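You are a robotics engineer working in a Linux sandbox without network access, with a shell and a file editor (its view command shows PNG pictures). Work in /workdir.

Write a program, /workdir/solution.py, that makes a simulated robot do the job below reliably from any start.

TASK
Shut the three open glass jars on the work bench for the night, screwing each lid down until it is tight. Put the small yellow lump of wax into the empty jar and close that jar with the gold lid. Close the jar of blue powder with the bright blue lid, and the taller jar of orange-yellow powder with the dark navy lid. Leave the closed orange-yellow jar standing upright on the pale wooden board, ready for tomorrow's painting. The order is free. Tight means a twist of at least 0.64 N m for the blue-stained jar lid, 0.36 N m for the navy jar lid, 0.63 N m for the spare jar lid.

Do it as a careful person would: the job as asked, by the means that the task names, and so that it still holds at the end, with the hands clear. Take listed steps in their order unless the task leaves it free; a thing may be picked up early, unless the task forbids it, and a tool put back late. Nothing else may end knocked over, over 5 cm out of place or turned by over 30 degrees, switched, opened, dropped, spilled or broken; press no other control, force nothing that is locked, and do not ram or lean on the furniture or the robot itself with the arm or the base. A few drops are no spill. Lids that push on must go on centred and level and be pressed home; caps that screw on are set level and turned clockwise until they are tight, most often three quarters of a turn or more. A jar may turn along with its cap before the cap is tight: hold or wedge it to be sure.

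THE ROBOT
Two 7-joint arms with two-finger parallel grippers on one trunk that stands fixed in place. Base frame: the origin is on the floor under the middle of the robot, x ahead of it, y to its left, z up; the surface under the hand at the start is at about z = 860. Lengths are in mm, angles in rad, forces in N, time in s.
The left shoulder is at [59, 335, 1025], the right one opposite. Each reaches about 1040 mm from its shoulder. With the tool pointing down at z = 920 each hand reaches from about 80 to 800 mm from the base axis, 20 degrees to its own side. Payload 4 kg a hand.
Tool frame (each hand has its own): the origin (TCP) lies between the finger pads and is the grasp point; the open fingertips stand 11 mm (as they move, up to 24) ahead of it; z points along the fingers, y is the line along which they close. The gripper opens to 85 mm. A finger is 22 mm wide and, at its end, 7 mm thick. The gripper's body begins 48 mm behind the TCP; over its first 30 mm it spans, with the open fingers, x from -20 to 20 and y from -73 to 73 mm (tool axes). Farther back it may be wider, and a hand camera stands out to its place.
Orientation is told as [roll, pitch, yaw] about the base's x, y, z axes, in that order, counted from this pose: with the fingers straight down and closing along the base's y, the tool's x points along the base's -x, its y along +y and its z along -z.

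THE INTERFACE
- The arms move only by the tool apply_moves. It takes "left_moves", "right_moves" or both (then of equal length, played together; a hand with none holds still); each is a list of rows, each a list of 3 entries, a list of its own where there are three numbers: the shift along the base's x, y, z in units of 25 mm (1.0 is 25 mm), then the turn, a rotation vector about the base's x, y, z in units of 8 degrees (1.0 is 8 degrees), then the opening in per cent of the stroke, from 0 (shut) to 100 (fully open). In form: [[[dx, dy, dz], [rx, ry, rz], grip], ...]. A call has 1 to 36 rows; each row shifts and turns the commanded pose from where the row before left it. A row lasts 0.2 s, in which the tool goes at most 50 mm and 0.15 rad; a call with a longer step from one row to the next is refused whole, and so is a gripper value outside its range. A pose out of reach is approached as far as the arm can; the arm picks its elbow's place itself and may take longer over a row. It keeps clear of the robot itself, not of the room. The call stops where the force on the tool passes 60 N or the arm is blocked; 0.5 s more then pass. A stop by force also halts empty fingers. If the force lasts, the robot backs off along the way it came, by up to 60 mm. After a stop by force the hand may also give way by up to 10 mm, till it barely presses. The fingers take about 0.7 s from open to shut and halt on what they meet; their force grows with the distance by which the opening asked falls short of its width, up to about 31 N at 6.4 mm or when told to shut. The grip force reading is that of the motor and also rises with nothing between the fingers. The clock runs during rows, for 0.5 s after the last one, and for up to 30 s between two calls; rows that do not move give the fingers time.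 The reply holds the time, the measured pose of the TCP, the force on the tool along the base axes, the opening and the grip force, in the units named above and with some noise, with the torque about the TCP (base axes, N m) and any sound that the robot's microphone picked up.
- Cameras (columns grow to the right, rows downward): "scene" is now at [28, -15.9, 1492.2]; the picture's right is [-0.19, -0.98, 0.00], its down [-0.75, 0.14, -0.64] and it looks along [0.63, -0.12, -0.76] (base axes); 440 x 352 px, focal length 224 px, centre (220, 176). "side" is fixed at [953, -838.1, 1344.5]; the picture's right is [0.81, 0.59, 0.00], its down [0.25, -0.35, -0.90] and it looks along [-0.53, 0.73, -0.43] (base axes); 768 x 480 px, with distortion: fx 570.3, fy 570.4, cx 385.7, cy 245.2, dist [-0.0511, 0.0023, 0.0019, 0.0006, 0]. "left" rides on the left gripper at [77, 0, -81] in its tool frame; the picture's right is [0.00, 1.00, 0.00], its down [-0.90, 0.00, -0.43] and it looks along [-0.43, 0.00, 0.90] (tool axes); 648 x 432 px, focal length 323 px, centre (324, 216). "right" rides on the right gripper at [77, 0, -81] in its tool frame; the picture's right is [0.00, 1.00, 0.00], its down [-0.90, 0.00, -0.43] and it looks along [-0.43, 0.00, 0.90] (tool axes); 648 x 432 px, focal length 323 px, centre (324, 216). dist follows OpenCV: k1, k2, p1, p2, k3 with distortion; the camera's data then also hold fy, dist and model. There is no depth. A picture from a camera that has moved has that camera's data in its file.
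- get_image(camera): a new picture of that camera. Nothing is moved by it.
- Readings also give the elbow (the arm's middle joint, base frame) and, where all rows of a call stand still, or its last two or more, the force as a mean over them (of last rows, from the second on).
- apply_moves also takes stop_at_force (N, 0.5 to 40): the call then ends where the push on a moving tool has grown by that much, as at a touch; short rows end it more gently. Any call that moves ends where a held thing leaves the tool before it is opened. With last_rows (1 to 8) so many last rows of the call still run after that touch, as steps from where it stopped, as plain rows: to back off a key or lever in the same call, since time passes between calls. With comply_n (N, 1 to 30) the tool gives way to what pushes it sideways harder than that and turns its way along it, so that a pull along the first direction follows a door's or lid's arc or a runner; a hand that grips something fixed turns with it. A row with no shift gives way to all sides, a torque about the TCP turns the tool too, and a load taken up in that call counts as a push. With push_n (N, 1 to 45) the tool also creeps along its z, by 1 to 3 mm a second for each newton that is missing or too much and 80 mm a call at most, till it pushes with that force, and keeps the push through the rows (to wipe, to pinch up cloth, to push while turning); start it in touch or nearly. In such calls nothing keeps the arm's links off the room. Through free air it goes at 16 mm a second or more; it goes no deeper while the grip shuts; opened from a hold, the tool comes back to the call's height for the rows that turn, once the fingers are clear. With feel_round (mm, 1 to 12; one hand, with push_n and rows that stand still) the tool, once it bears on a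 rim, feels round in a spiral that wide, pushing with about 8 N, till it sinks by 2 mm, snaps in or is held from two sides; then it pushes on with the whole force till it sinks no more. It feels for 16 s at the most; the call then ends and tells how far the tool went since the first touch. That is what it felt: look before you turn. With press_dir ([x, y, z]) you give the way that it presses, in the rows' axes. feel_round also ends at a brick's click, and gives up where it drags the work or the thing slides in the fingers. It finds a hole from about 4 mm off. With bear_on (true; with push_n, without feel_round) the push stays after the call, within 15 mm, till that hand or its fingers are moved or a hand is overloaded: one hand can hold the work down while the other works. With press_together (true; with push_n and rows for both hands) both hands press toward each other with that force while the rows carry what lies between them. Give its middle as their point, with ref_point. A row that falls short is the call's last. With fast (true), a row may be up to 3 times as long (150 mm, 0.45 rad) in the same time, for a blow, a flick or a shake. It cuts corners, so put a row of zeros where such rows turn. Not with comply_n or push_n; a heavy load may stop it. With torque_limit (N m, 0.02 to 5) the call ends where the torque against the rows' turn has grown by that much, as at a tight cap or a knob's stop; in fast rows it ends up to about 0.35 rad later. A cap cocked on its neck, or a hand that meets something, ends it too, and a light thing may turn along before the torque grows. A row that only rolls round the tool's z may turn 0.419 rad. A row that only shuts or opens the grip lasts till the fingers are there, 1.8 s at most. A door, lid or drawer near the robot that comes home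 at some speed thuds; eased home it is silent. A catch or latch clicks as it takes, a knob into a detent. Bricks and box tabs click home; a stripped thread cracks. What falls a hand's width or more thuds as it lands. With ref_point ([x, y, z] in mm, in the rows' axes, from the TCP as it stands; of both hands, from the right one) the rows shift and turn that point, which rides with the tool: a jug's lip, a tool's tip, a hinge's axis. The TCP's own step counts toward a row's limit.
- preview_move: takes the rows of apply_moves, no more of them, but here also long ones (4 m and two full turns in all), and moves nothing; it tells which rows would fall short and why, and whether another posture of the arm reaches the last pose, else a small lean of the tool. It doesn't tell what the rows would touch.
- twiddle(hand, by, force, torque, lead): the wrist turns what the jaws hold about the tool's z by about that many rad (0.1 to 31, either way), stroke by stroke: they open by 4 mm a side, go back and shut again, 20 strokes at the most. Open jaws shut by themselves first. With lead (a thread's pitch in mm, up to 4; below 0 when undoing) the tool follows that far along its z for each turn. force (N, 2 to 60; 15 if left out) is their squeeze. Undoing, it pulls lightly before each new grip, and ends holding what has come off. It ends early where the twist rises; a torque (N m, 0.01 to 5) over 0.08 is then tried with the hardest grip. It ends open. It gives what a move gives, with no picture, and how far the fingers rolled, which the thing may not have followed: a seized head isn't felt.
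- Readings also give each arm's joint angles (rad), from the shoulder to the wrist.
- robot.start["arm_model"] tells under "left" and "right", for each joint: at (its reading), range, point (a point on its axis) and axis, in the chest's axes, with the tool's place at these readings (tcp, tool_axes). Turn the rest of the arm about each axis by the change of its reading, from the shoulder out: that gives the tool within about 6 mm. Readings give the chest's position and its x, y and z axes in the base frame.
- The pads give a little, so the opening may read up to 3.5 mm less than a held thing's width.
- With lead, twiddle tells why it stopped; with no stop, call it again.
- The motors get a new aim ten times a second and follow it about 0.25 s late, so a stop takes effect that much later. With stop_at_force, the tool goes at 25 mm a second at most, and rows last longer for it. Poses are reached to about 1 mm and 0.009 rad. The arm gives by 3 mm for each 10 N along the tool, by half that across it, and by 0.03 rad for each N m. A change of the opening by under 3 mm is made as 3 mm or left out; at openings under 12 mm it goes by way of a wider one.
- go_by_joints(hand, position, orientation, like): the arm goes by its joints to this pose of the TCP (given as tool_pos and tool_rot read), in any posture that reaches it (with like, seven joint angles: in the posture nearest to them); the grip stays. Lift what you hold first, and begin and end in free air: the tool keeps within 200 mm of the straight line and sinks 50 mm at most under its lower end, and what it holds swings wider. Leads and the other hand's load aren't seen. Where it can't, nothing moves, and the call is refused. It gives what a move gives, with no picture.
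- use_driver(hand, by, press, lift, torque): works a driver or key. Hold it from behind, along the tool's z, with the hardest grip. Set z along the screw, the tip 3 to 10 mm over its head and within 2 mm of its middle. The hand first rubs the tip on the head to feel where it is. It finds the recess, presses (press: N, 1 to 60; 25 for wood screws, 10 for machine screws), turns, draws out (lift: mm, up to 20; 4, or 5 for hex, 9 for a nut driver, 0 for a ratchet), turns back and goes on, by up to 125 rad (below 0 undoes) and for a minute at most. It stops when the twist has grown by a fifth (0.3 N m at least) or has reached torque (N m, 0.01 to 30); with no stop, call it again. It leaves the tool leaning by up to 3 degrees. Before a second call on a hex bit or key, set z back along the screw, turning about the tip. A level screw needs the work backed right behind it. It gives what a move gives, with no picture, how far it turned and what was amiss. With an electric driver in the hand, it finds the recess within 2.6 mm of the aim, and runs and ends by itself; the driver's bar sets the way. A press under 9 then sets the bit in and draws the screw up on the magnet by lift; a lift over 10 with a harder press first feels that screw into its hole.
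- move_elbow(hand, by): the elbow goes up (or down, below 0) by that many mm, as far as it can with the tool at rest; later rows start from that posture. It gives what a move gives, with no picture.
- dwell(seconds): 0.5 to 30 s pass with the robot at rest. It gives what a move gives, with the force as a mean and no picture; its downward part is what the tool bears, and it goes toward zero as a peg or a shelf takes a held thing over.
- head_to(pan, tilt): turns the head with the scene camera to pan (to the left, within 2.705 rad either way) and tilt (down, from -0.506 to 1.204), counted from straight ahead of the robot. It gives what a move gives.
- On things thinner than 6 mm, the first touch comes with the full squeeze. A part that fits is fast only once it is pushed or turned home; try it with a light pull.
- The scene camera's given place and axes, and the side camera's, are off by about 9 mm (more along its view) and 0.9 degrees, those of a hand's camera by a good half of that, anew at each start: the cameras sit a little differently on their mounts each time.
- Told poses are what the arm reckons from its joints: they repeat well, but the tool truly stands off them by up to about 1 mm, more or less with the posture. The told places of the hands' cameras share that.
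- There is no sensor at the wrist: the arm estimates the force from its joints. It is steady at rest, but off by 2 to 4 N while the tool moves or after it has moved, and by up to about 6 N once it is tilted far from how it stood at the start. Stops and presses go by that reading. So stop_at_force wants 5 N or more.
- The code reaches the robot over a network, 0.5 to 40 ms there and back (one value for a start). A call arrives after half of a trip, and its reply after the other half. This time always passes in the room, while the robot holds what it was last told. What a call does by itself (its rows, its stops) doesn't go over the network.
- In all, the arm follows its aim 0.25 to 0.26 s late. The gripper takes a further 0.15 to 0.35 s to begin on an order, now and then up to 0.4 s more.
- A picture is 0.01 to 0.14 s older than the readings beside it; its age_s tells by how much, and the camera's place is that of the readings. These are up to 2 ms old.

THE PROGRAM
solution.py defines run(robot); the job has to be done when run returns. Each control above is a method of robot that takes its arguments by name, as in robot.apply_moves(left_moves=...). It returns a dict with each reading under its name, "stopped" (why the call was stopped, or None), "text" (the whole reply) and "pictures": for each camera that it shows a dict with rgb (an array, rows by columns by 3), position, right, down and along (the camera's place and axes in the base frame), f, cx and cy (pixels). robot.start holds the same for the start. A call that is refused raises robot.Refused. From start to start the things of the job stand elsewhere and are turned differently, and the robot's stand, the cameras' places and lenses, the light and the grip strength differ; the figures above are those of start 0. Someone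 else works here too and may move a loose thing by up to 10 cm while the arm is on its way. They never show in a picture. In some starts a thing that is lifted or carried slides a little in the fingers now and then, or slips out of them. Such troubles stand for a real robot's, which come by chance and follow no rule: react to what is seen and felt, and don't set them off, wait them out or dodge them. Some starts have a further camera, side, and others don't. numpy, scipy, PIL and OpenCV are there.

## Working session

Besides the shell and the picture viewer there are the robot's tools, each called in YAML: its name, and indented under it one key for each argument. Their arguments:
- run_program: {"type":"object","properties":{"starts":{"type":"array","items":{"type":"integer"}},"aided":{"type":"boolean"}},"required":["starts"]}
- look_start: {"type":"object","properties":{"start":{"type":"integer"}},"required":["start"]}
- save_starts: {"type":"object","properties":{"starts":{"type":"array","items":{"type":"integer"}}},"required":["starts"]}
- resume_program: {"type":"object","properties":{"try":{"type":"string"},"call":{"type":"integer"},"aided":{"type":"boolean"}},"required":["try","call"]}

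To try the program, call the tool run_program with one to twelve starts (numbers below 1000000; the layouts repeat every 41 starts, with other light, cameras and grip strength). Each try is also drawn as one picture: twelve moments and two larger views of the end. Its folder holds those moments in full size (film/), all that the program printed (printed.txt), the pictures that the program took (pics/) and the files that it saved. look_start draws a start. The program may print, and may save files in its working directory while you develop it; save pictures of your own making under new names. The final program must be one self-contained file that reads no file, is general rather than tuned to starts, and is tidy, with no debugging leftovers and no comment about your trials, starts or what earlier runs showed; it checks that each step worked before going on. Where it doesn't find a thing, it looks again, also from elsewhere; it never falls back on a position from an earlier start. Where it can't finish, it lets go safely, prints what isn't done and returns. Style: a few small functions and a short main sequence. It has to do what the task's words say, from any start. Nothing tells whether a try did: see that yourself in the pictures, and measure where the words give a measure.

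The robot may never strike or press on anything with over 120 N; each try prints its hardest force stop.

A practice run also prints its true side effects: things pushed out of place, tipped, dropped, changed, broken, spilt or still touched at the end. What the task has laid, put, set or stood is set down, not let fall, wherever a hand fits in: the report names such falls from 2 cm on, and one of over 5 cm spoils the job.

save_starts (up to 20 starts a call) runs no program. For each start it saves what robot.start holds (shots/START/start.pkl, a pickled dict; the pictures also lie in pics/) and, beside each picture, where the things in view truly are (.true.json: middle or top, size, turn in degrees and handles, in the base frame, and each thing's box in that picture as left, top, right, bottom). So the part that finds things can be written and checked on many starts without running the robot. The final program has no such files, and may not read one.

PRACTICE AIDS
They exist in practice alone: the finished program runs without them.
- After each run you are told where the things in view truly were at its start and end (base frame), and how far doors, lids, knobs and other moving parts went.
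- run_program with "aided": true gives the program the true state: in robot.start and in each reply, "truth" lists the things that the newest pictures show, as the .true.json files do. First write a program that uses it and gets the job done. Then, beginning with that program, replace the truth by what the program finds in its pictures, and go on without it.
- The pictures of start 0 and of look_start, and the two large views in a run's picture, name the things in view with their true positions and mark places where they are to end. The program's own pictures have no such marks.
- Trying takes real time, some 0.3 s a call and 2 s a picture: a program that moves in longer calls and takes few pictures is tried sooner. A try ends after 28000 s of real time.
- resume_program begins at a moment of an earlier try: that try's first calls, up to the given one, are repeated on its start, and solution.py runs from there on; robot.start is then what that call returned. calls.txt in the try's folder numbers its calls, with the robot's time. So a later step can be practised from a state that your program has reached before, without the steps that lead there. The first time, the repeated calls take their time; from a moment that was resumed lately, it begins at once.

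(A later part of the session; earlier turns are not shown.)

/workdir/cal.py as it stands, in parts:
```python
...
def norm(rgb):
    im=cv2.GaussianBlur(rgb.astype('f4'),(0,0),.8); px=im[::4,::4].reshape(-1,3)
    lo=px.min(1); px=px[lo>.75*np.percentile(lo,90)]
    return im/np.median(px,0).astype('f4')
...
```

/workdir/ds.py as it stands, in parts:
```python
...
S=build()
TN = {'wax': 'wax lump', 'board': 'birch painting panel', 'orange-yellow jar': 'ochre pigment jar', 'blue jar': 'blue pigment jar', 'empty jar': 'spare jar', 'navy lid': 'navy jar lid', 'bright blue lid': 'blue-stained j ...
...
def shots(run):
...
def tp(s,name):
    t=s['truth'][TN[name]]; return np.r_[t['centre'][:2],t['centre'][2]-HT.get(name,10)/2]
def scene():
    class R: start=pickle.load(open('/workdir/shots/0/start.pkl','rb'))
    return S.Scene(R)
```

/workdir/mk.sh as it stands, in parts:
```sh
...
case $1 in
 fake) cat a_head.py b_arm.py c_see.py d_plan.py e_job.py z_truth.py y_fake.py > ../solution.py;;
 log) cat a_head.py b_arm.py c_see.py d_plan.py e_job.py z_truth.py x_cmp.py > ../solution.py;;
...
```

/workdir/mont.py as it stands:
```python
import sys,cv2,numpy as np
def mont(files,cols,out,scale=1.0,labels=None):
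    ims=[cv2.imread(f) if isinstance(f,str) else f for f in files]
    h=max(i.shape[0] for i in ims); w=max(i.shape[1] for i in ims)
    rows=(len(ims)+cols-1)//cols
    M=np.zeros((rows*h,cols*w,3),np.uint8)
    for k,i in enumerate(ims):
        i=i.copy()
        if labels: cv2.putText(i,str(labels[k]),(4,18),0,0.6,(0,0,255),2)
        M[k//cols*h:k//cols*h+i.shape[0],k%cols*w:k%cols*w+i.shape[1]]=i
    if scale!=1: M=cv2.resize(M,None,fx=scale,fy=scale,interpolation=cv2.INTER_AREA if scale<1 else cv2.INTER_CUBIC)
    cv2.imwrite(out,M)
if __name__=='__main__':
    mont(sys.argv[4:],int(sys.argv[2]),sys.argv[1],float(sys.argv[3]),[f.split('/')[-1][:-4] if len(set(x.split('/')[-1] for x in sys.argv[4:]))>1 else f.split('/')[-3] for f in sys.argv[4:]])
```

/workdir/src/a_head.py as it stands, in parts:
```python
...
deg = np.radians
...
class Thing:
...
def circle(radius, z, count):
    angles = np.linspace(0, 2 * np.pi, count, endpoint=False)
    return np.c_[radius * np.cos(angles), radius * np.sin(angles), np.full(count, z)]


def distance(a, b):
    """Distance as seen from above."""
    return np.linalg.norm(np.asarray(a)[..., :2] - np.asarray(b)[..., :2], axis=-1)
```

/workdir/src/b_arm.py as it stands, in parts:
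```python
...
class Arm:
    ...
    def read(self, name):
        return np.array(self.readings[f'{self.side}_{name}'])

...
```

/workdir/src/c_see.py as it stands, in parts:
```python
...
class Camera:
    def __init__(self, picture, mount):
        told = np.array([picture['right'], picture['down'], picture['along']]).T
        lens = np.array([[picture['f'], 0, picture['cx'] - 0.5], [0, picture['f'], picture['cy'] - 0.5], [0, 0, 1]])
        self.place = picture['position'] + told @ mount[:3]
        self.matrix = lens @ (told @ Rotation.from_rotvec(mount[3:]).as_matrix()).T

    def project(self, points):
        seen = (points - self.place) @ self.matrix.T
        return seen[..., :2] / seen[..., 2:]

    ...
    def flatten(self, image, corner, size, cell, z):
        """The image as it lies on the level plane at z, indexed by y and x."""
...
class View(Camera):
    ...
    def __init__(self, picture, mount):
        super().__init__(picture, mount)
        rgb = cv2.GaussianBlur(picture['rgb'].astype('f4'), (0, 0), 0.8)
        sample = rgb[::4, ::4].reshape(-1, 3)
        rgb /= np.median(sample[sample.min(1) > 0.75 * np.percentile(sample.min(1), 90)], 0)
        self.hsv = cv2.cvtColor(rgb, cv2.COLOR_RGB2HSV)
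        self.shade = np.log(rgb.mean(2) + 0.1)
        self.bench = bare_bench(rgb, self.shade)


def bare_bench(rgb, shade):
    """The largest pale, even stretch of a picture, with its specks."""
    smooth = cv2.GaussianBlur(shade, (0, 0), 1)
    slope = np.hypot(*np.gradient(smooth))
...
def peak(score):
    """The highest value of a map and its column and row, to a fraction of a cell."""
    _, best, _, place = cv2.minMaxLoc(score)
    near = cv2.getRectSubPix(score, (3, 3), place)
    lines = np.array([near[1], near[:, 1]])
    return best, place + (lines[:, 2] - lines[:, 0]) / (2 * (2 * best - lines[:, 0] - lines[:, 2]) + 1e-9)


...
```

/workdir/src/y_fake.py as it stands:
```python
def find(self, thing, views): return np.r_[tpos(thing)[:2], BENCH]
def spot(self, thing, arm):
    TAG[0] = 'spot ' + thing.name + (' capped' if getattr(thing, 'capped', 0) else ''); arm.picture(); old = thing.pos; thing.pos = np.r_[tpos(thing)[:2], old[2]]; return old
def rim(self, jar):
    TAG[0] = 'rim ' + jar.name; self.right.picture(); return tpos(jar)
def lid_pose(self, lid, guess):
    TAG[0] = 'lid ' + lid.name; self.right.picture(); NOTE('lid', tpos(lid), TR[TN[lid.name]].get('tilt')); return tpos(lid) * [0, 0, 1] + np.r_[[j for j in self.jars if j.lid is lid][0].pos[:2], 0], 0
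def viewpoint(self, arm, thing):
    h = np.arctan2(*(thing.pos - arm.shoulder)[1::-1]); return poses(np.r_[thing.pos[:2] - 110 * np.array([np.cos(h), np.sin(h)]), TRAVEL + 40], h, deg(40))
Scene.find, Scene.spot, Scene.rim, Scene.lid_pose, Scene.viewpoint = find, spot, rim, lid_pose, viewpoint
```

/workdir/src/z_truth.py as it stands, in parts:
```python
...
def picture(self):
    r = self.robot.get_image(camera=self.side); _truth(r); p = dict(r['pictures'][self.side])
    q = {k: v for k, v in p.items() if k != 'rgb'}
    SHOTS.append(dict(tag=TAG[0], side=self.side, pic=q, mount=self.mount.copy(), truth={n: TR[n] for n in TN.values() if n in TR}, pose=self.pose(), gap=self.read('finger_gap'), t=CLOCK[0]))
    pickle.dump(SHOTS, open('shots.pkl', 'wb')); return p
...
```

View /workdir/v/a.png

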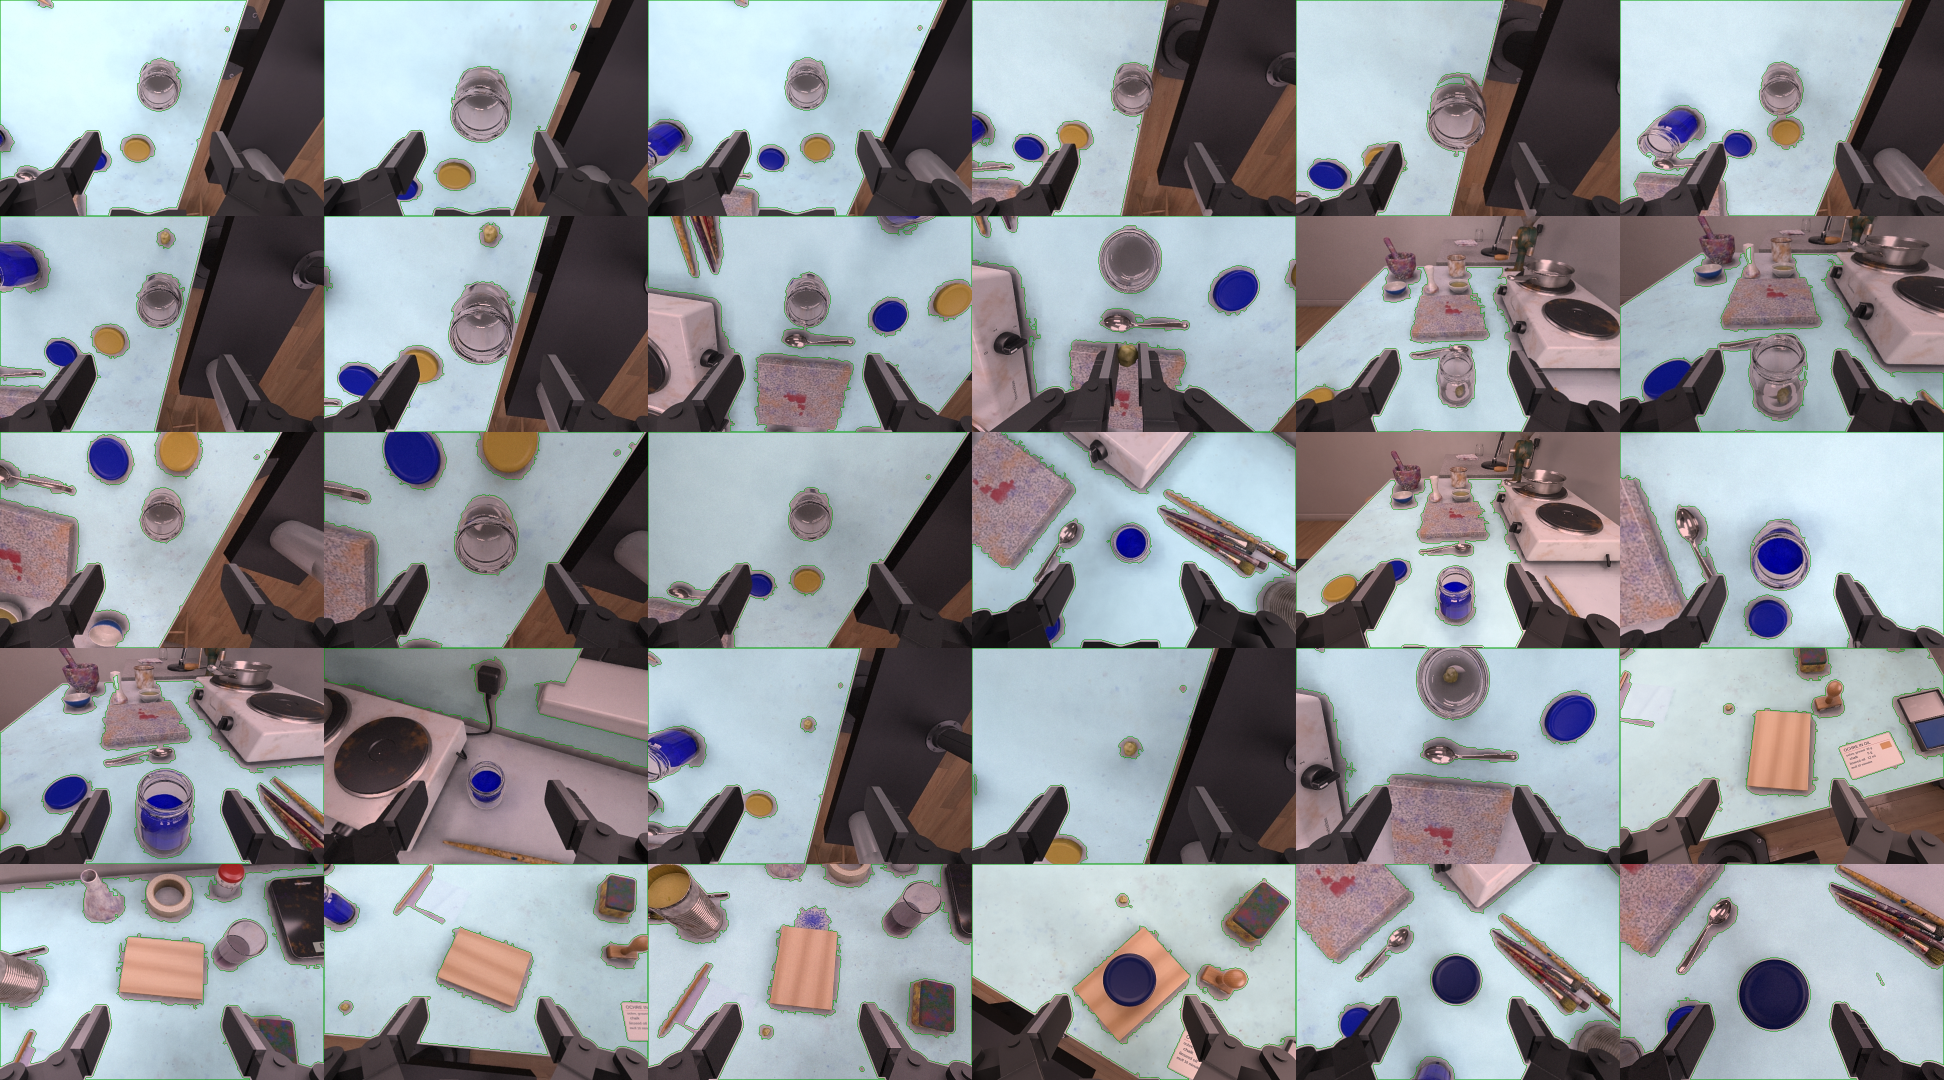

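```bash
cd /workdir/src; python - <<'EOF'
s=open('c_see.py').read()
s=s.replace('''        self.bench = bare_bench(rgb, self.shade)

''','''        self.bench = bare_bench(rgb, self.shade)

    def shows(self, colour):
        return cv2.inRange(self.hsv, *colour).astype('f4') / 255

''')
s+='''def seen_from_all(views, flats, area, z):
    """The mean of the views' flattened images, each place counted only where it is in the picture."""
    count = sum(view.flatten(np.ones_like(view.shade), *area, z) for view in views)
    return sum(flats) / np.maximum(count, min(len(views), 2))


def offsets(radius, cell):
    steps = cell * np.arange(-int(radius / cell) - 1, int(radius / cell) + 2)
    return steps + 1j * steps[:, None]


def colour_score(views, area, colour, z, radius, margin=0):
    """For each place: how much of a level disc there has the colour, less how much of its margin."""
    flat = seen_from_all(views, [view.flatten(view.shows(colour), *area, z) for view in views], area, z)
    span = np.abs(offsets(radius + margin, area[2]))
    disc, around = span <= radius, (span > radius) & (span <= radius + margin)
    return cv2.filter2D(flat, -1, disc / disc.sum() - around / max(around.sum(), 1))


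def circle_score(views, area, z, radius):
    """For each place: how well edges run along a level circle about it."""
    cell, edges = area[2], []
    for view in views:
        pixel = np.linalg.norm(view.place - np.r_[area[0] + area[1] / 2, z]) / view.focal
        dy, dx = np.gradient(view.flatten(view.shade, *area, z), cell / max(pixel, cell))
        edges.append((dx + 1j * dy) ** 2 / (dx ** 2 + dy ** 2 + 0.02 ** 2))
    flat, span = seen_from_all(views, edges, area, z), offsets(radius + 3, cell)
    ring = np.exp(-((np.abs(span) - radius) / max(0.7, cell)) ** 2)
    ring = ring / ring.sum() * np.exp(2j * np.angle(span))
    return cv2.filter2D(flat.real.astype('f4'), -1, ring.real) + cv2.filter2D(flat.imag.astype('f4'), -1, ring.imag)


def likeness(thing, views, area, foot):
    """For each place of the area (corner, size, cell): how well the thing fits there, from 0 to 1."""
    if not isinstance(thing, Jar):
        return colour_score(views, area, thing.colour, foot + thing.height / 2, thing.radius, 6 + thing.radius ** 2 / 150)
    top = foot + thing.height
    if thing.capped:
        return likeness(thing.lid, views, area, top - 7)
    neck = thing.lid.radius - 3.7
    rims = [circle_score(views, area, top - 0.5, neck), circle_score(views, area, top - 14, neck - 3.7)]
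    inside = colour_score(views, area, thing.colour, foot + thing.filled, 22)
    return np.sqrt(np.maximum(rims[0], 0) * np.maximum(rims[1], 0)) * (0.5 + np.minimum(2 * inside, 1))


def locate(thing, views, middle, reach, cell, others=()):
    """The best place for the thing within reach of the middle, and how well it fits there."""
    half = np.add(reach, thing.radius + 40) * np.ones(2)
    area = middle[:2] - half, 2 * half, cell
    score = likeness(thing, views, area, middle[2])
    places = area[0] + cell * np.stack(np.indices(score.shape)[::-1], -1)
    allowed = (np.abs(places - middle[:2]) <= reach).all(-1)
    for other in others:
        allowed &= distance(places, other.pos) > 0.8 * (thing.radius + other.radius)
    best, place = peak(np.where(allowed, score, 0).astype('f4'))
    return np.r_[area[0] + cell * place, middle[2]], best


def lid_outline(lid, view, guess):
    """The middle of a lid's lower edge and its lean in degrees, from its outline in a close view."""
    shape = np.vstack([circle(lid.radius - inset, z, 180) for inset, z in ((0, 0), (0, 7.5), (0.8, 9.3), (2.5, 10))])
    outward, colour = circle(1, 0, 60)[:, :2], view.shows(lid.colour)

    def outline(fit):
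        pixels = view.project(fit[:3] + Rotation.from_rotvec([*deg(fit[3:]), 0]).apply(shape))
        return pixels[np.argmax(pixels @ outward.T, 0)]

    fit = np.r_[guess, 0, 0]
    for reach in (40, 15, 8):
        steps, edge = np.arange(-reach, reach + 1), outline(fit)
        across = cv2.remap(colour, (edge[:, None] + steps[:, None] * outward[:, None]).astype('f4'), None, cv2.INTER_LINEAR)
        drop = cv2.filter2D(across, -1, np.array([[1, 1, 1, 1, 0, -1, -1, -1, -1]]) / 4, borderType=cv2.BORDER_REPLICATE)
        wanted, weight = (edge * outward).sum(1) + steps[drop.argmax(1)], drop.max(1) > 0.6
        misfit = lambda fit: np.r_[weight * ((outline(fit) * outward).sum(1) - wanted), 0.05 * (fit[:3] - guess), 0.1 * fit[3:]]
        fit = least_squares(misfit, fit, loss='soft_l1' if reach > 20 else 'cauchy', f_scale=1.5, x_scale=1, diff_step=None).x
    agree = (weight & (np.abs(misfit(fit)[:len(outward)]) < 2.5)).mean()
    return fit[:3], fit[3:], agree


'''
s=s.replace("        self.place = picture['position']","        self.focal = picture['f']\n        self.place = picture['position']")
open('c_see.py','w').write(s)
EOF
cd ..; cat > ev.py <<'EOF'
from ds import *
A=[s for r in sys.argv[2:] for s in shots(r)]
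sc=scene(); T={t.name:t for t in sc.loose}; mode=sys.argv[1]
if 's' in mode:
  R={}
  for s in A:
    if not s['tag'].startswith('spot'): continue
    name=s['tag'][5:].replace(' capped',''); th=T[name]
    if isinstance(th,S.Jar): th.capped='capped' in s['tag']
    p=tp(s,name); v=view(s); t=time.time()
    q,b=S.locate(th,[v],p,10,1)
    o=S.Thing('',5 if name!='board' else 0,0,0,p); r0=th.radius
    class O: pos=p; radius=(15 if name!='board' else 50)/.8-th.radius
    q2,b2=S.locate(th,[v],p,140,1,[O]); t=time.time()-t
    R.setdefault(s['tag'],[]).append((b,b2,np.linalg.norm(q-p),S.distance(q2,p),s['file'],t))
  for k,r in R.items():
    a=np.array([x[:4] for x in r]); print(k,len(r),'true min/med',a[:,0].min().round(2),np.median(a[:,0]).round(2),'other max',a[:,1].max().round(2),'margin',(a[:,0]-a[:,1]).min().round(2),'err med/max',np.median(a[:,2]).round(1),a[:,2].max().round(1),'t',round(r[0][5],2))
    for x in r:
        if x[0]-x[1]<.15 or x[2]>(3 if 'board' not in k else 9) or x[0]<.5: print('     ',np.round(x[:4],2),x[4])
if 'v' in mode:
  for run in sys.argv[2:]:
    L=[s for s in A if s['run']==run and s['tag']=='survey'][:14]; V=[view(s) for s in L]; o=run[5:]; t=time.time()
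    for th in sc.loose:
        if isinstance(th,S.Jar): th.capped=False
        p=tp(L[-1],th.name); p[2]=860; mid=np.array([640,-40,860.])
        q,b=S.locate(th,V,p,10,1.5)
        class O: pos=p; radius=(15 if th.name!='board' else 50)/.8-th.radius
        q2,b2=S.locate(th,V,mid,np.array([440,540]),1.5,[O])
        o+=f' | {th.name[:6]} {b:.2f} e{np.linalg.norm(q-p):.1f} {b2:.2f}'+(f'@{q2[0]:.0f},{q2[1]:.0f}' if b2>b-.25 else '')
    print(o,round(time.time()-t))
if 'l' in mode:
  for s in A:
    if s['tag'].startswith('rim'):
        th=T[s['tag'][4:]]; th.capped=False; p=tp(s,th.name); p[2]=860; v=view(s); q,b=S.locate(th,[v],p+[1.3,-.9,0],7,.25); h=s['pose'][3]; M=np.array([[np.cos(h),np.sin(h)],[-np.sin(h),np.cos(h)]])
        e0=q-p; print(s['file'][5:],th.name,'rim',(M@e0[:2]).round(1),round(b,2))
    if s['tag'].startswith('lid'):
        th=T[s['tag'][4:]]; p=tp(s,th.name); q,l,a=S.lid_outline(th,view(s),p+[2,-2,1]); e=q-p
        print('      lid',(M@e[:2]).round(1),e[2].round(1),'diff',(M@(e-e0)[:2]).round(1),'lean',(M@l).round(1),s['truth'][TN[th.name]]['tilt'],'agree',a.round(2))
EOF
python ev.py svl runs/019_*
```

```text
spot orange-yellow jar 17 true min/med 0.84 1.1 other max 0.67 margin 0.31 err med/max 1.2 3.2 t 0.07
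      [ 0.85  0.52  3.21 15.98] runs/019_start16/pics/063_right.png
spot navy lid 8 true min/med 0.92 0.95 other max 0.48 margin 0.46 err med/max 1.6 2.1 t 0.02
spot board 4 true min/med 0.57 0.58 other max 0.58 margin -0.0 err med/max 9.9 11.1 t 0.03
      [ 0.58  0.58 10.28 50.91] runs/019_start0/pics/116_right.png
      [ 0.57  0.57 11.06 50.76] runs/019_start13/pics/102_right.png
      [ 0.58  0.58  9.53 50.96] runs/019_start16/pics/118_right.png
      [ 0.58  0.58  9.53 50.59] runs/019_start7/pics/118_right.png
spot orange-yellow jar capped 12 true min/med 0.91 0.93 other max 0.46 margin 0.45 err med/max 0.9 1.3 t 0.03
spot empty jar 15 true min/med 0.65 0.95 other max 0.79 margin 0.16 err med/max 1.3 3.6 t 0.06
      [ 0.95  0.44  3.65 98.33] runs/019_start0/pics/138_left.png
spot blue jar 16 true min/med 0.92 1.02 other max 0.94 margin 0.16 err med/max 1.2 2.3 t 0.06
spot bright blue lid 6 true min/med 0.96 0.96 other max 0.46 margin 0.52 err med/max 1.1 1.9 t 0.02
spot blue jar capped 9 true min/med 0.9 0.96 other max 0.49 margin 0.43 err med/max 0.9 2.7 t 0.02
spot wax 3 true min/med 0.83 0.87 other max 0.0 margin 0.83 err med/max 1.2 1.4 t 0.01
spot gold lid 2 true min/med 0.96 0.96 other max 0.45 margin 0.52 err med/max 1.6 1.7 t 0.02
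spot empty jar capped 4 true min/med 0.91 0.96 other max 0.47 margin 0.44 err med/max 1.5 1.8 t 0.02
019_start0 | board 0.42 e10.2 0.43@490,-446 | wax 0.68 e0.3 0.40 | navy l 0.73 e0.8 0.36 | bright 0.85 e1.7 0.45 | gold l 0.59 e1.0 0.28 | orange 0.81 e1.0 0.24 | blue j 0.63 e2.0 0.28 | empty  0.85 e1.0 0.40 2
019_start13 | board 0.54 e10.3 0.61@860,-467 | wax 0.73 e1.5 0.49@866,10 | navy l 0.77 e0.9 0.38 | bright 0.78 e1.1 0.40 | gold l 0.78 e1.0 0.37 | orange 0.74 e1.0 0.25 | blue j 0.69 e1.4 0.22 | empty  0.66 e1.4 0.36 2
019_start16 | board 0.53 e8.4 0.61@406,-352 | wax 0.71 e1.6 0.45 | navy l 0.80 e1.0 0.37 | bright 0.64 e0.6 0.49@529,71 | gold l 0.86 e1.0 0.42 | orange 0.86 e0.8 0.27 | blue j 0.77 e1.7 0.25 | empty  0.63 e1.0 0.34 2
019_start7 | board 0.51 e9.7 0.50@805,-310 | wax 0.66 e0.2 0.39 | navy l 0.78 e0.3 0.40 | bright 0.90 e0.2 0.61 | gold l 0.62 e0.1 0.29 | orange 0.80 e0.7 0.25 | blue j 0.70 e2.9 0.26 | empty  0.77 e1.1 0.32 2
019_start0/pics/077_right.png orange-yellow jar rim [-0.2 -0.2] 0.84
      lid [1.5 0.2] -0.6 diff [1.8 0.4] lean [-0.7  0. ] 1 agree 0.72
      lid [2.7 0.3] -1.2 diff [3.  0.4] lean [-0.3 -0.8] 0 agree 0.68
      lid [ 2.6 -0.4] -1.3 diff [ 2.8 -0.2] lean [ 0.6 -1. ] 0 agree 0.73
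019_start0/pics/182_right.png blue jar rim [ 0.1 -0.6] 0.92
      lid [0.7 0.2] -2.1 diff [0.5 0.8] lean [ 7.5 13.8] 0 agree 0.4
      lid [ 0.5 -1.4] -6.5 diff [ 0.4 -0.7] lean [ 3.9 22.3] 0 agree 0.57
      lid [2.7 0.1] -0.9 diff [2.6 0.7] lean [0.1 2. ] 0 agree 0.77
019_start13/pics/060_right.png orange-yellow jar rim [ 0.  -0.6] 0.94
      lid [ 0.8 -0.4] -1.3 diff [0.8 0.2] lean [-0.2  2.4] 0 agree 0.7
      lid [ 1.9 -1. ] -1.2 diff [ 1.9 -0.4] lean [0.  1.9] 0 agree 0.78
      lid [ 2.  -0.7] -1.8 diff [ 2.  -0.1] lean [0.1 0.2] 0 agree 0.92
019_start13/pics/166_right.png blue jar rim [ 0.2 -0.6] 0.95
      lid [ 3.1 -0.6] -2.8 diff [2.9 0. ] lean [3. 1.] 1 agree 0.45
      lid [ 5.  -2.6] -4.3 diff [ 4.8 -2. ] lean [7.6 2.6] 1 agree 0.43
      lid [ 3.2 -1. ] -0.3 diff [ 3.  -0.4] lean [1.9 7.6] 0 agree 0.73
019_start16/pics/076_right.png orange-yellow jar rim [0.9 0.4] 0.89
      lid [1.2 0.8] -0.6 diff [0.3 0.4] lean [0.1 2.7] 1 agree 0.72
      lid [2.  0.7] -0.1 diff [1.1 0.3] lean [-0.4  2.2] 0 agree 0.8
      lid [3.5 0.5] -1.4 diff [2.6 0.1] lean [-0.5  0.3] 0 agree 0.87
019_start16/pics/196_right.png empty jar rim [1.3 0.1] 0.8
      lid [3.1 1.2] -0.6 diff [1.9 1.1] lean [0.8 0.3] 1 agree 0.93
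      lid [3.  0.4] -0.6 diff [1.7 0.3] lean [0.4 0.5] 0 agree 0.95
      lid [3.2 0.3] -0.6 diff [1.9 0.2] lean [-0.   0.1] 0 agree 0.97
019_start16/pics/266_right.png blue jar rim [1.  0.6] 0.91
      lid [11.  -2.2] -6.9 diff [10.  -2.8] lean [ 6.  -6.5] 1 agree 0.6
      lid [16.1 -3.5] -12.2 diff [15.1 -4. ] lean [  7.8 -11.8] 0 agree 0.57
      lid [2.5 0.8] -1.3 diff [1.5 0.2] lean [-0.2  0.3] 0 agree 0.78
019_start7/pics/077_right.png orange-yellow jar rim [-0.6 -0.6] 0.92
      lid [1.1 0.1] -0.7 diff [1.6 0.6] lean [-0.2  0.9] 0 agree 0.72
      lid [2.3 0.4] -2.5 diff [2.9 0.9] lean [ 1.  -0.2] 0 agree 0.62
      lid [ 1.6 -0.5] -1.2 diff [2.1 0.1] lean [0.6 0.2] 0 agree 0.78
```

```bash
cd /workdir && cat mk.sh && wc -l src/* && cat src/a_head.py src/b_arm.py
```

```text
#!/bin/bash
cd /workdir/src
case $1 in
 fake) cat a_head.py b_arm.py c_see.py d_plan.py e_job.py z_truth.py y_fake.py > ../solution.py;;
 log) cat a_head.py b_arm.py c_see.py d_plan.py e_job.py z_truth.py x_cmp.py > ../solution.py;;
 final) cat a_head.py b_arm.py c_see.py d_plan.py e_job.py > ../solution.py;;
esac
python -m py_compile ../solution.py && wc -l ../solution.py
   75 src/a_head.py
  157 src/b_arm.py
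  189 src/c_see.py
  118 src/d_plan.py
  205 src/e_job.py
   10 src/y_fake.py
   35 src/z_truth.py
  789 total
"""Puts the wax into the empty jar, screws the three jars shut and stands the tall one on the board.

The hand cameras survey the bench first. Each jar is then brought to a place that both arms reach,
held by the right hand and closed by the left one, and carried back, or on to the board.
A pose is [x, y, z, heading, tilt]: the fingers close level, and lean by tilt from straight down
toward the heading, which is also the side that the hand's camera is on. Units: mm, rad, N.
"""
import itertools
from dataclasses import dataclass

import cv2
import numpy as np
from scipy.ndimage import distance_transform_edt
from scipy.optimize import least_squares
from scipy.spatial.transform import Rotation

BENCH = 860.0
TRAVEL = BENCH + 210                      # the tool's height between tasks
OPEN = 85.0
UPPER_ARM, FOREARM, HAND = 421.0, 314.0, 310.0
MAP_CORNER, MAP_SIZE = np.array([100.0, -800.0]), np.array([1100, 1500])
MAP_CELL = np.array([4.0, 4.0, 8.0])
deg = np.radians
HOLD_HEADINGS = deg(np.arange(15, 91, 7.5))

# Viewpoints of the left hand (x, y, height, heading and tilt in degrees); the first is its rest.
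STATIONS = [(370, 400, 340, -10, 28), (540, 380, 310, -5, 50), (660, 300, 290, -75, 55),
            (740, 120, 280, -10, 40), (580, 90, 300, 35, 45), (430, 120, 310, -85, 45),
            (400, 200, 250, 70, 15)]

# Colours as ranges of hue, saturation and brightness, the bench being white.
GOLD = (38, 0.38, 0.3), (56, 1, 2)
WAX_YELLOW = (42, 0.24, 0.3), (62, 1, 2)
ORANGE = (24, 0.55, 0.3), (40, 1, 2)
BLUE = (222, 0.45, 0.5), (252, 1, 2)
NAVY = (215, 0.28, 0.08), (255, 1, 0.58)
WOOD = (20, 0.12, 0.8), (42, 0.5, 2)
GREY = (0, 0, 0.3), (360, 0.15, 0.9)


class Failed(Exception):
    """A step did not work out."""


@dataclass(eq=False)
class Thing:
    name: str
    radius: float
    height: float
    colour: tuple
    pos: np.ndarray = None                # the middle of its foot

    def outline(self):
        """Points round its foot, waist and top, from the middle of its foot."""
        return np.vstack([circle(self.radius, z, 12) for z in np.linspace(0, self.height, 3)])


@dataclass(eq=False)
class Jar(Thing):
    lid: Thing = None
    filled: float = 0.0                   # height of the powder
    tight: float = 0.0                    # twist that the lid needs, N m
    capped: bool = False


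def circle(radius, z, count):
    angles = np.linspace(0, 2 * np.pi, count, endpoint=False)
    return np.c_[radius * np.cos(angles), radius * np.sin(angles), np.full(count, z)]


def distance(a, b):
    """Distance as seen from above."""
    return np.linalg.norm(np.asarray(a)[..., :2] - np.asarray(b)[..., :2], axis=-1)


# ---------------------------------------------------------------- poses and arms

def poses(pos, heading, tilt):
    pos = np.asarray(pos, float)
    return np.stack(np.broadcast_arrays(*np.moveaxis(pos, -1, 0), heading, tilt), -1)


def shifted(pose, x=0.0, y=0.0, z=0.0, heading=0.0):
    return pose + poses([x, y, z], heading, 0)


def euler(order, *angles):
    angles = np.stack(np.broadcast_arrays(*angles), -1)
    return Rotation.from_euler(order, angles.reshape(-1, 3)).as_matrix().reshape(*angles.shape, 3)


def tool_axes(pose):
    return euler('ZYZ', pose[..., 3], np.pi - pose[..., 4], np.pi)


def above(pose):
    """The pose at travelling height from which the hand sees and approaches this one."""
    x, y, z, heading, tilt = np.moveaxis(pose, -1, 0)
    rise = np.maximum(TRAVEL - z, 0)
    back = rise * np.tan(0.4 * tilt)
    return np.stack([x - back * np.cos(heading), y - back * np.sin(heading), z + rise, heading, tilt], -1)


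def way(start, end, count=6):
    return np.linspace(start, end, count, axis=-2)


def jar_grasp(jar, pos, heading, tilt):
    """The pose that takes a jar standing at pos just below its shoulder."""
    pose = poses(pos, heading, tilt)
    lean = np.sin(pose[..., 4])
    pose[..., 2] += jar.height - 32 - 7 * lean
    pose[..., :3] -= (8 - 4 * lean)[..., None] * tool_axes(pose)[..., 2]
    return pose


def hand_spheres(pose, gap):
    """Middles and radii of spheres that enclose the hand, its camera and the wrist."""
    pairs = [(0, gap / 2 + 3, 6, 11), (0, gap / 2 + 6, -14, 12), (0, gap / 2 + 10, -42, 21),
             (0, 50, -72, 23), (0, 18, -72, 25), (57, 22, -148, 30)]
    single = [(79, 0, -95, 22), (-40, 0, -99, 22), (0, 0, -115, 39), (0, 0, -155, 41)]
    single += [(0, 0, z, 48) for z in (-200, -250, -300)]
    spheres = np.vstack([pairs, np.multiply(pairs, [1, -1, 1, 1]), single])
    return pose[..., None, :3] + spheres[:, :3] @ tool_axes(pose).swapaxes(-1, -2), spheres[:, 3]


class Arm:
    """One arm with its gripper and camera. Both arms share the newest readings."""

    def __init__(self, robot, side, readings):
        self.robot, self.side, self.readings = robot, side, readings
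        self.sign = 1 if side == 'left' else -1
        self.shoulder = np.add(readings['chest position'], [60, 333 * self.sign, 0])
        self.stations = [np.array([x, y * self.sign, BENCH + z, deg(heading) * self.sign, deg(tilt)])
                         for x, y, z, heading, tilt in STATIONS]
        self.mount = np.zeros(6)          # how the camera sits off its told place
        self.opening = OPEN
        self.load = None

    def call(self, control, **arguments):
        reply = getattr(self.robot, control)(**arguments)
        self.readings.update(reply)
        return reply

    def read(self, name):
        return np.array(self.readings[f'{self.side}_{name}'])

    def axes(self):
        return Rotation.from_euler('xyz', self.read('tool_rot')).as_matrix() * [-1, 1, -1]

    def pose(self):
        _, closing, along = self.axes().T
        heading = np.arctan2(closing[0], -closing[1])
        ahead = along[0] * np.cos(heading) + along[1] * np.sin(heading)
        return poses(self.read('tool_pos'), heading, np.arctan2(ahead, -along[2]))

    def joints(self, pose):
        """Joint angles for these poses, with the elbow up."""
        wrist = pose[..., :3] - HAND * tool_axes(pose)[..., 2] - self.shoulder
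        reach, bearing = np.linalg.norm(wrist, axis=-1), np.arctan2(wrist[..., 1], wrist[..., 0])
        elbow = np.arccos(np.clip((reach ** 2 - UPPER_ARM ** 2 - FOREARM ** 2) / (2 * UPPER_ARM * FOREARM), -1, 1))
        lift = np.arccos(wrist[..., 2] / reach) - np.arctan2(FOREARM * np.sin(elbow), UPPER_ARM + FOREARM * np.cos(elbow))
        hand = euler('YZY', -lift - elbow, pose[..., 3] - bearing, np.pi - pose[..., 4])
        way_round = np.where(hand[..., 0, 2] < 0, -1, 1)
        twist = np.arctan2(way_round * hand[..., 1, 2], way_round * hand[..., 0, 2])
        bend = way_round * np.arccos(np.clip(hand[..., 2, 2], -1, 1))
        roll = np.arctan2(way_round * hand[..., 2, 1], -way_round * hand[..., 2, 0])
        return np.stack([-self.sign * bearing, lift, 0 * lift, elbow, self.sign * twist, bend, self.sign * roll], -1)

    def strain(self, path):
        """How awkward these paths are for the arm; infinite where it cannot follow them."""
        angles = np.abs(self.joints(path))
        spare = np.stack([1.6 - angles[..., 0], angles[..., 3] - 0.3, 2.42 - angles[..., 3],
                          1.98 - angles[..., 5], 2.9 - angles[..., 6]]).min((0, -1))
        wrist_askew = (np.sin(angles[..., 4]) ** 2 * np.exp(-angles[..., 5] / 0.5)).max(-1)
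        return np.where(spare > 0, 0.5 * np.exp(-np.abs(spare) / 0.15) + 0.5 * wrist_askew, np.inf)

    def play(self, rows, **options):
        """Plays rows of (shift in mm, rotation vector); tells why it stopped early, if it did."""
        rows = [[list(np.divide(shift, 25)), list(np.divide(turn, deg(8))), 100 * self.opening / OPEN]
                for shift, turn in rows]
        for first in range(0, len(rows), 36):
            stopped = self.call('apply_moves', **{f'{self.side}_moves': rows[first:first + 36]}, **options)['stopped']
            if stopped:
                return stopped

    def move(self, goal, step=30, **options):
        """Goes straight toward the goal; tells why it stopped early, if it did."""
        start = self.pose()
        change = goal - start
        count = int(max(np.linalg.norm(change[:3]) / step, np.abs(change[3:]).sum() / 0.1)) + 1
        axes = tool_axes(way(start, goal, count + 1))
        axes[0] = self.axes()
        turns = Rotation.from_matrix(axes[1:] @ axes[:-1].swapaxes(1, 2)).as_rotvec()
        return self.play([(change[:3] / count, turn) for turn in turns], **options)

    def reach(self, goal, step=30, **options):
        """Goes straight to the goal, and fails if it does not get there."""
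        stopped = self.move(goal, step, **options)
        if stopped or np.linalg.norm(self.pose()[:3] - goal[:3]) > 6:
            raise Failed(f'the {self.side} hand did not get through ({stopped or "out of reach"})')

    def rise(self):
        if self.read('tool_pos')[2] < TRAVEL - 10:
            self.move(above(self.pose()))

    def travel(self, goal):
        """Goes to a pose at travelling height or higher."""
        self.rise()
        angles = Rotation.from_matrix(tool_axes(goal) * [-1, 1, -1]).as_euler('xyz')
        reply = self.call('go_by_joints', hand=self.side, position=goal[:3].tolist(), orientation=angles.tolist(),
                          like=self.joints(goal).tolist())
        if reply['stopped']:
            raise Failed(f'the {self.side} arm was stopped ({reply["stopped"]})')

    def park(self):
        if np.linalg.norm((self.pose() - self.stations[0]) * [1, 1, 1, 100, 100]) > 20:
            self.travel(self.stations[0])

    def jaws(self, opening):
        """Opens or shuts the fingers and gives the gap that results."""
        self.opening = float(opening)
        self.play([(np.zeros(3), np.zeros(3))] * 3)
        return self.read('finger_gap')

    def picture(self):
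        return self.robot.get_image(camera=self.side)['pictures'][self.side]

    def look(self):
        return View(self.picture(), self.mount)
```

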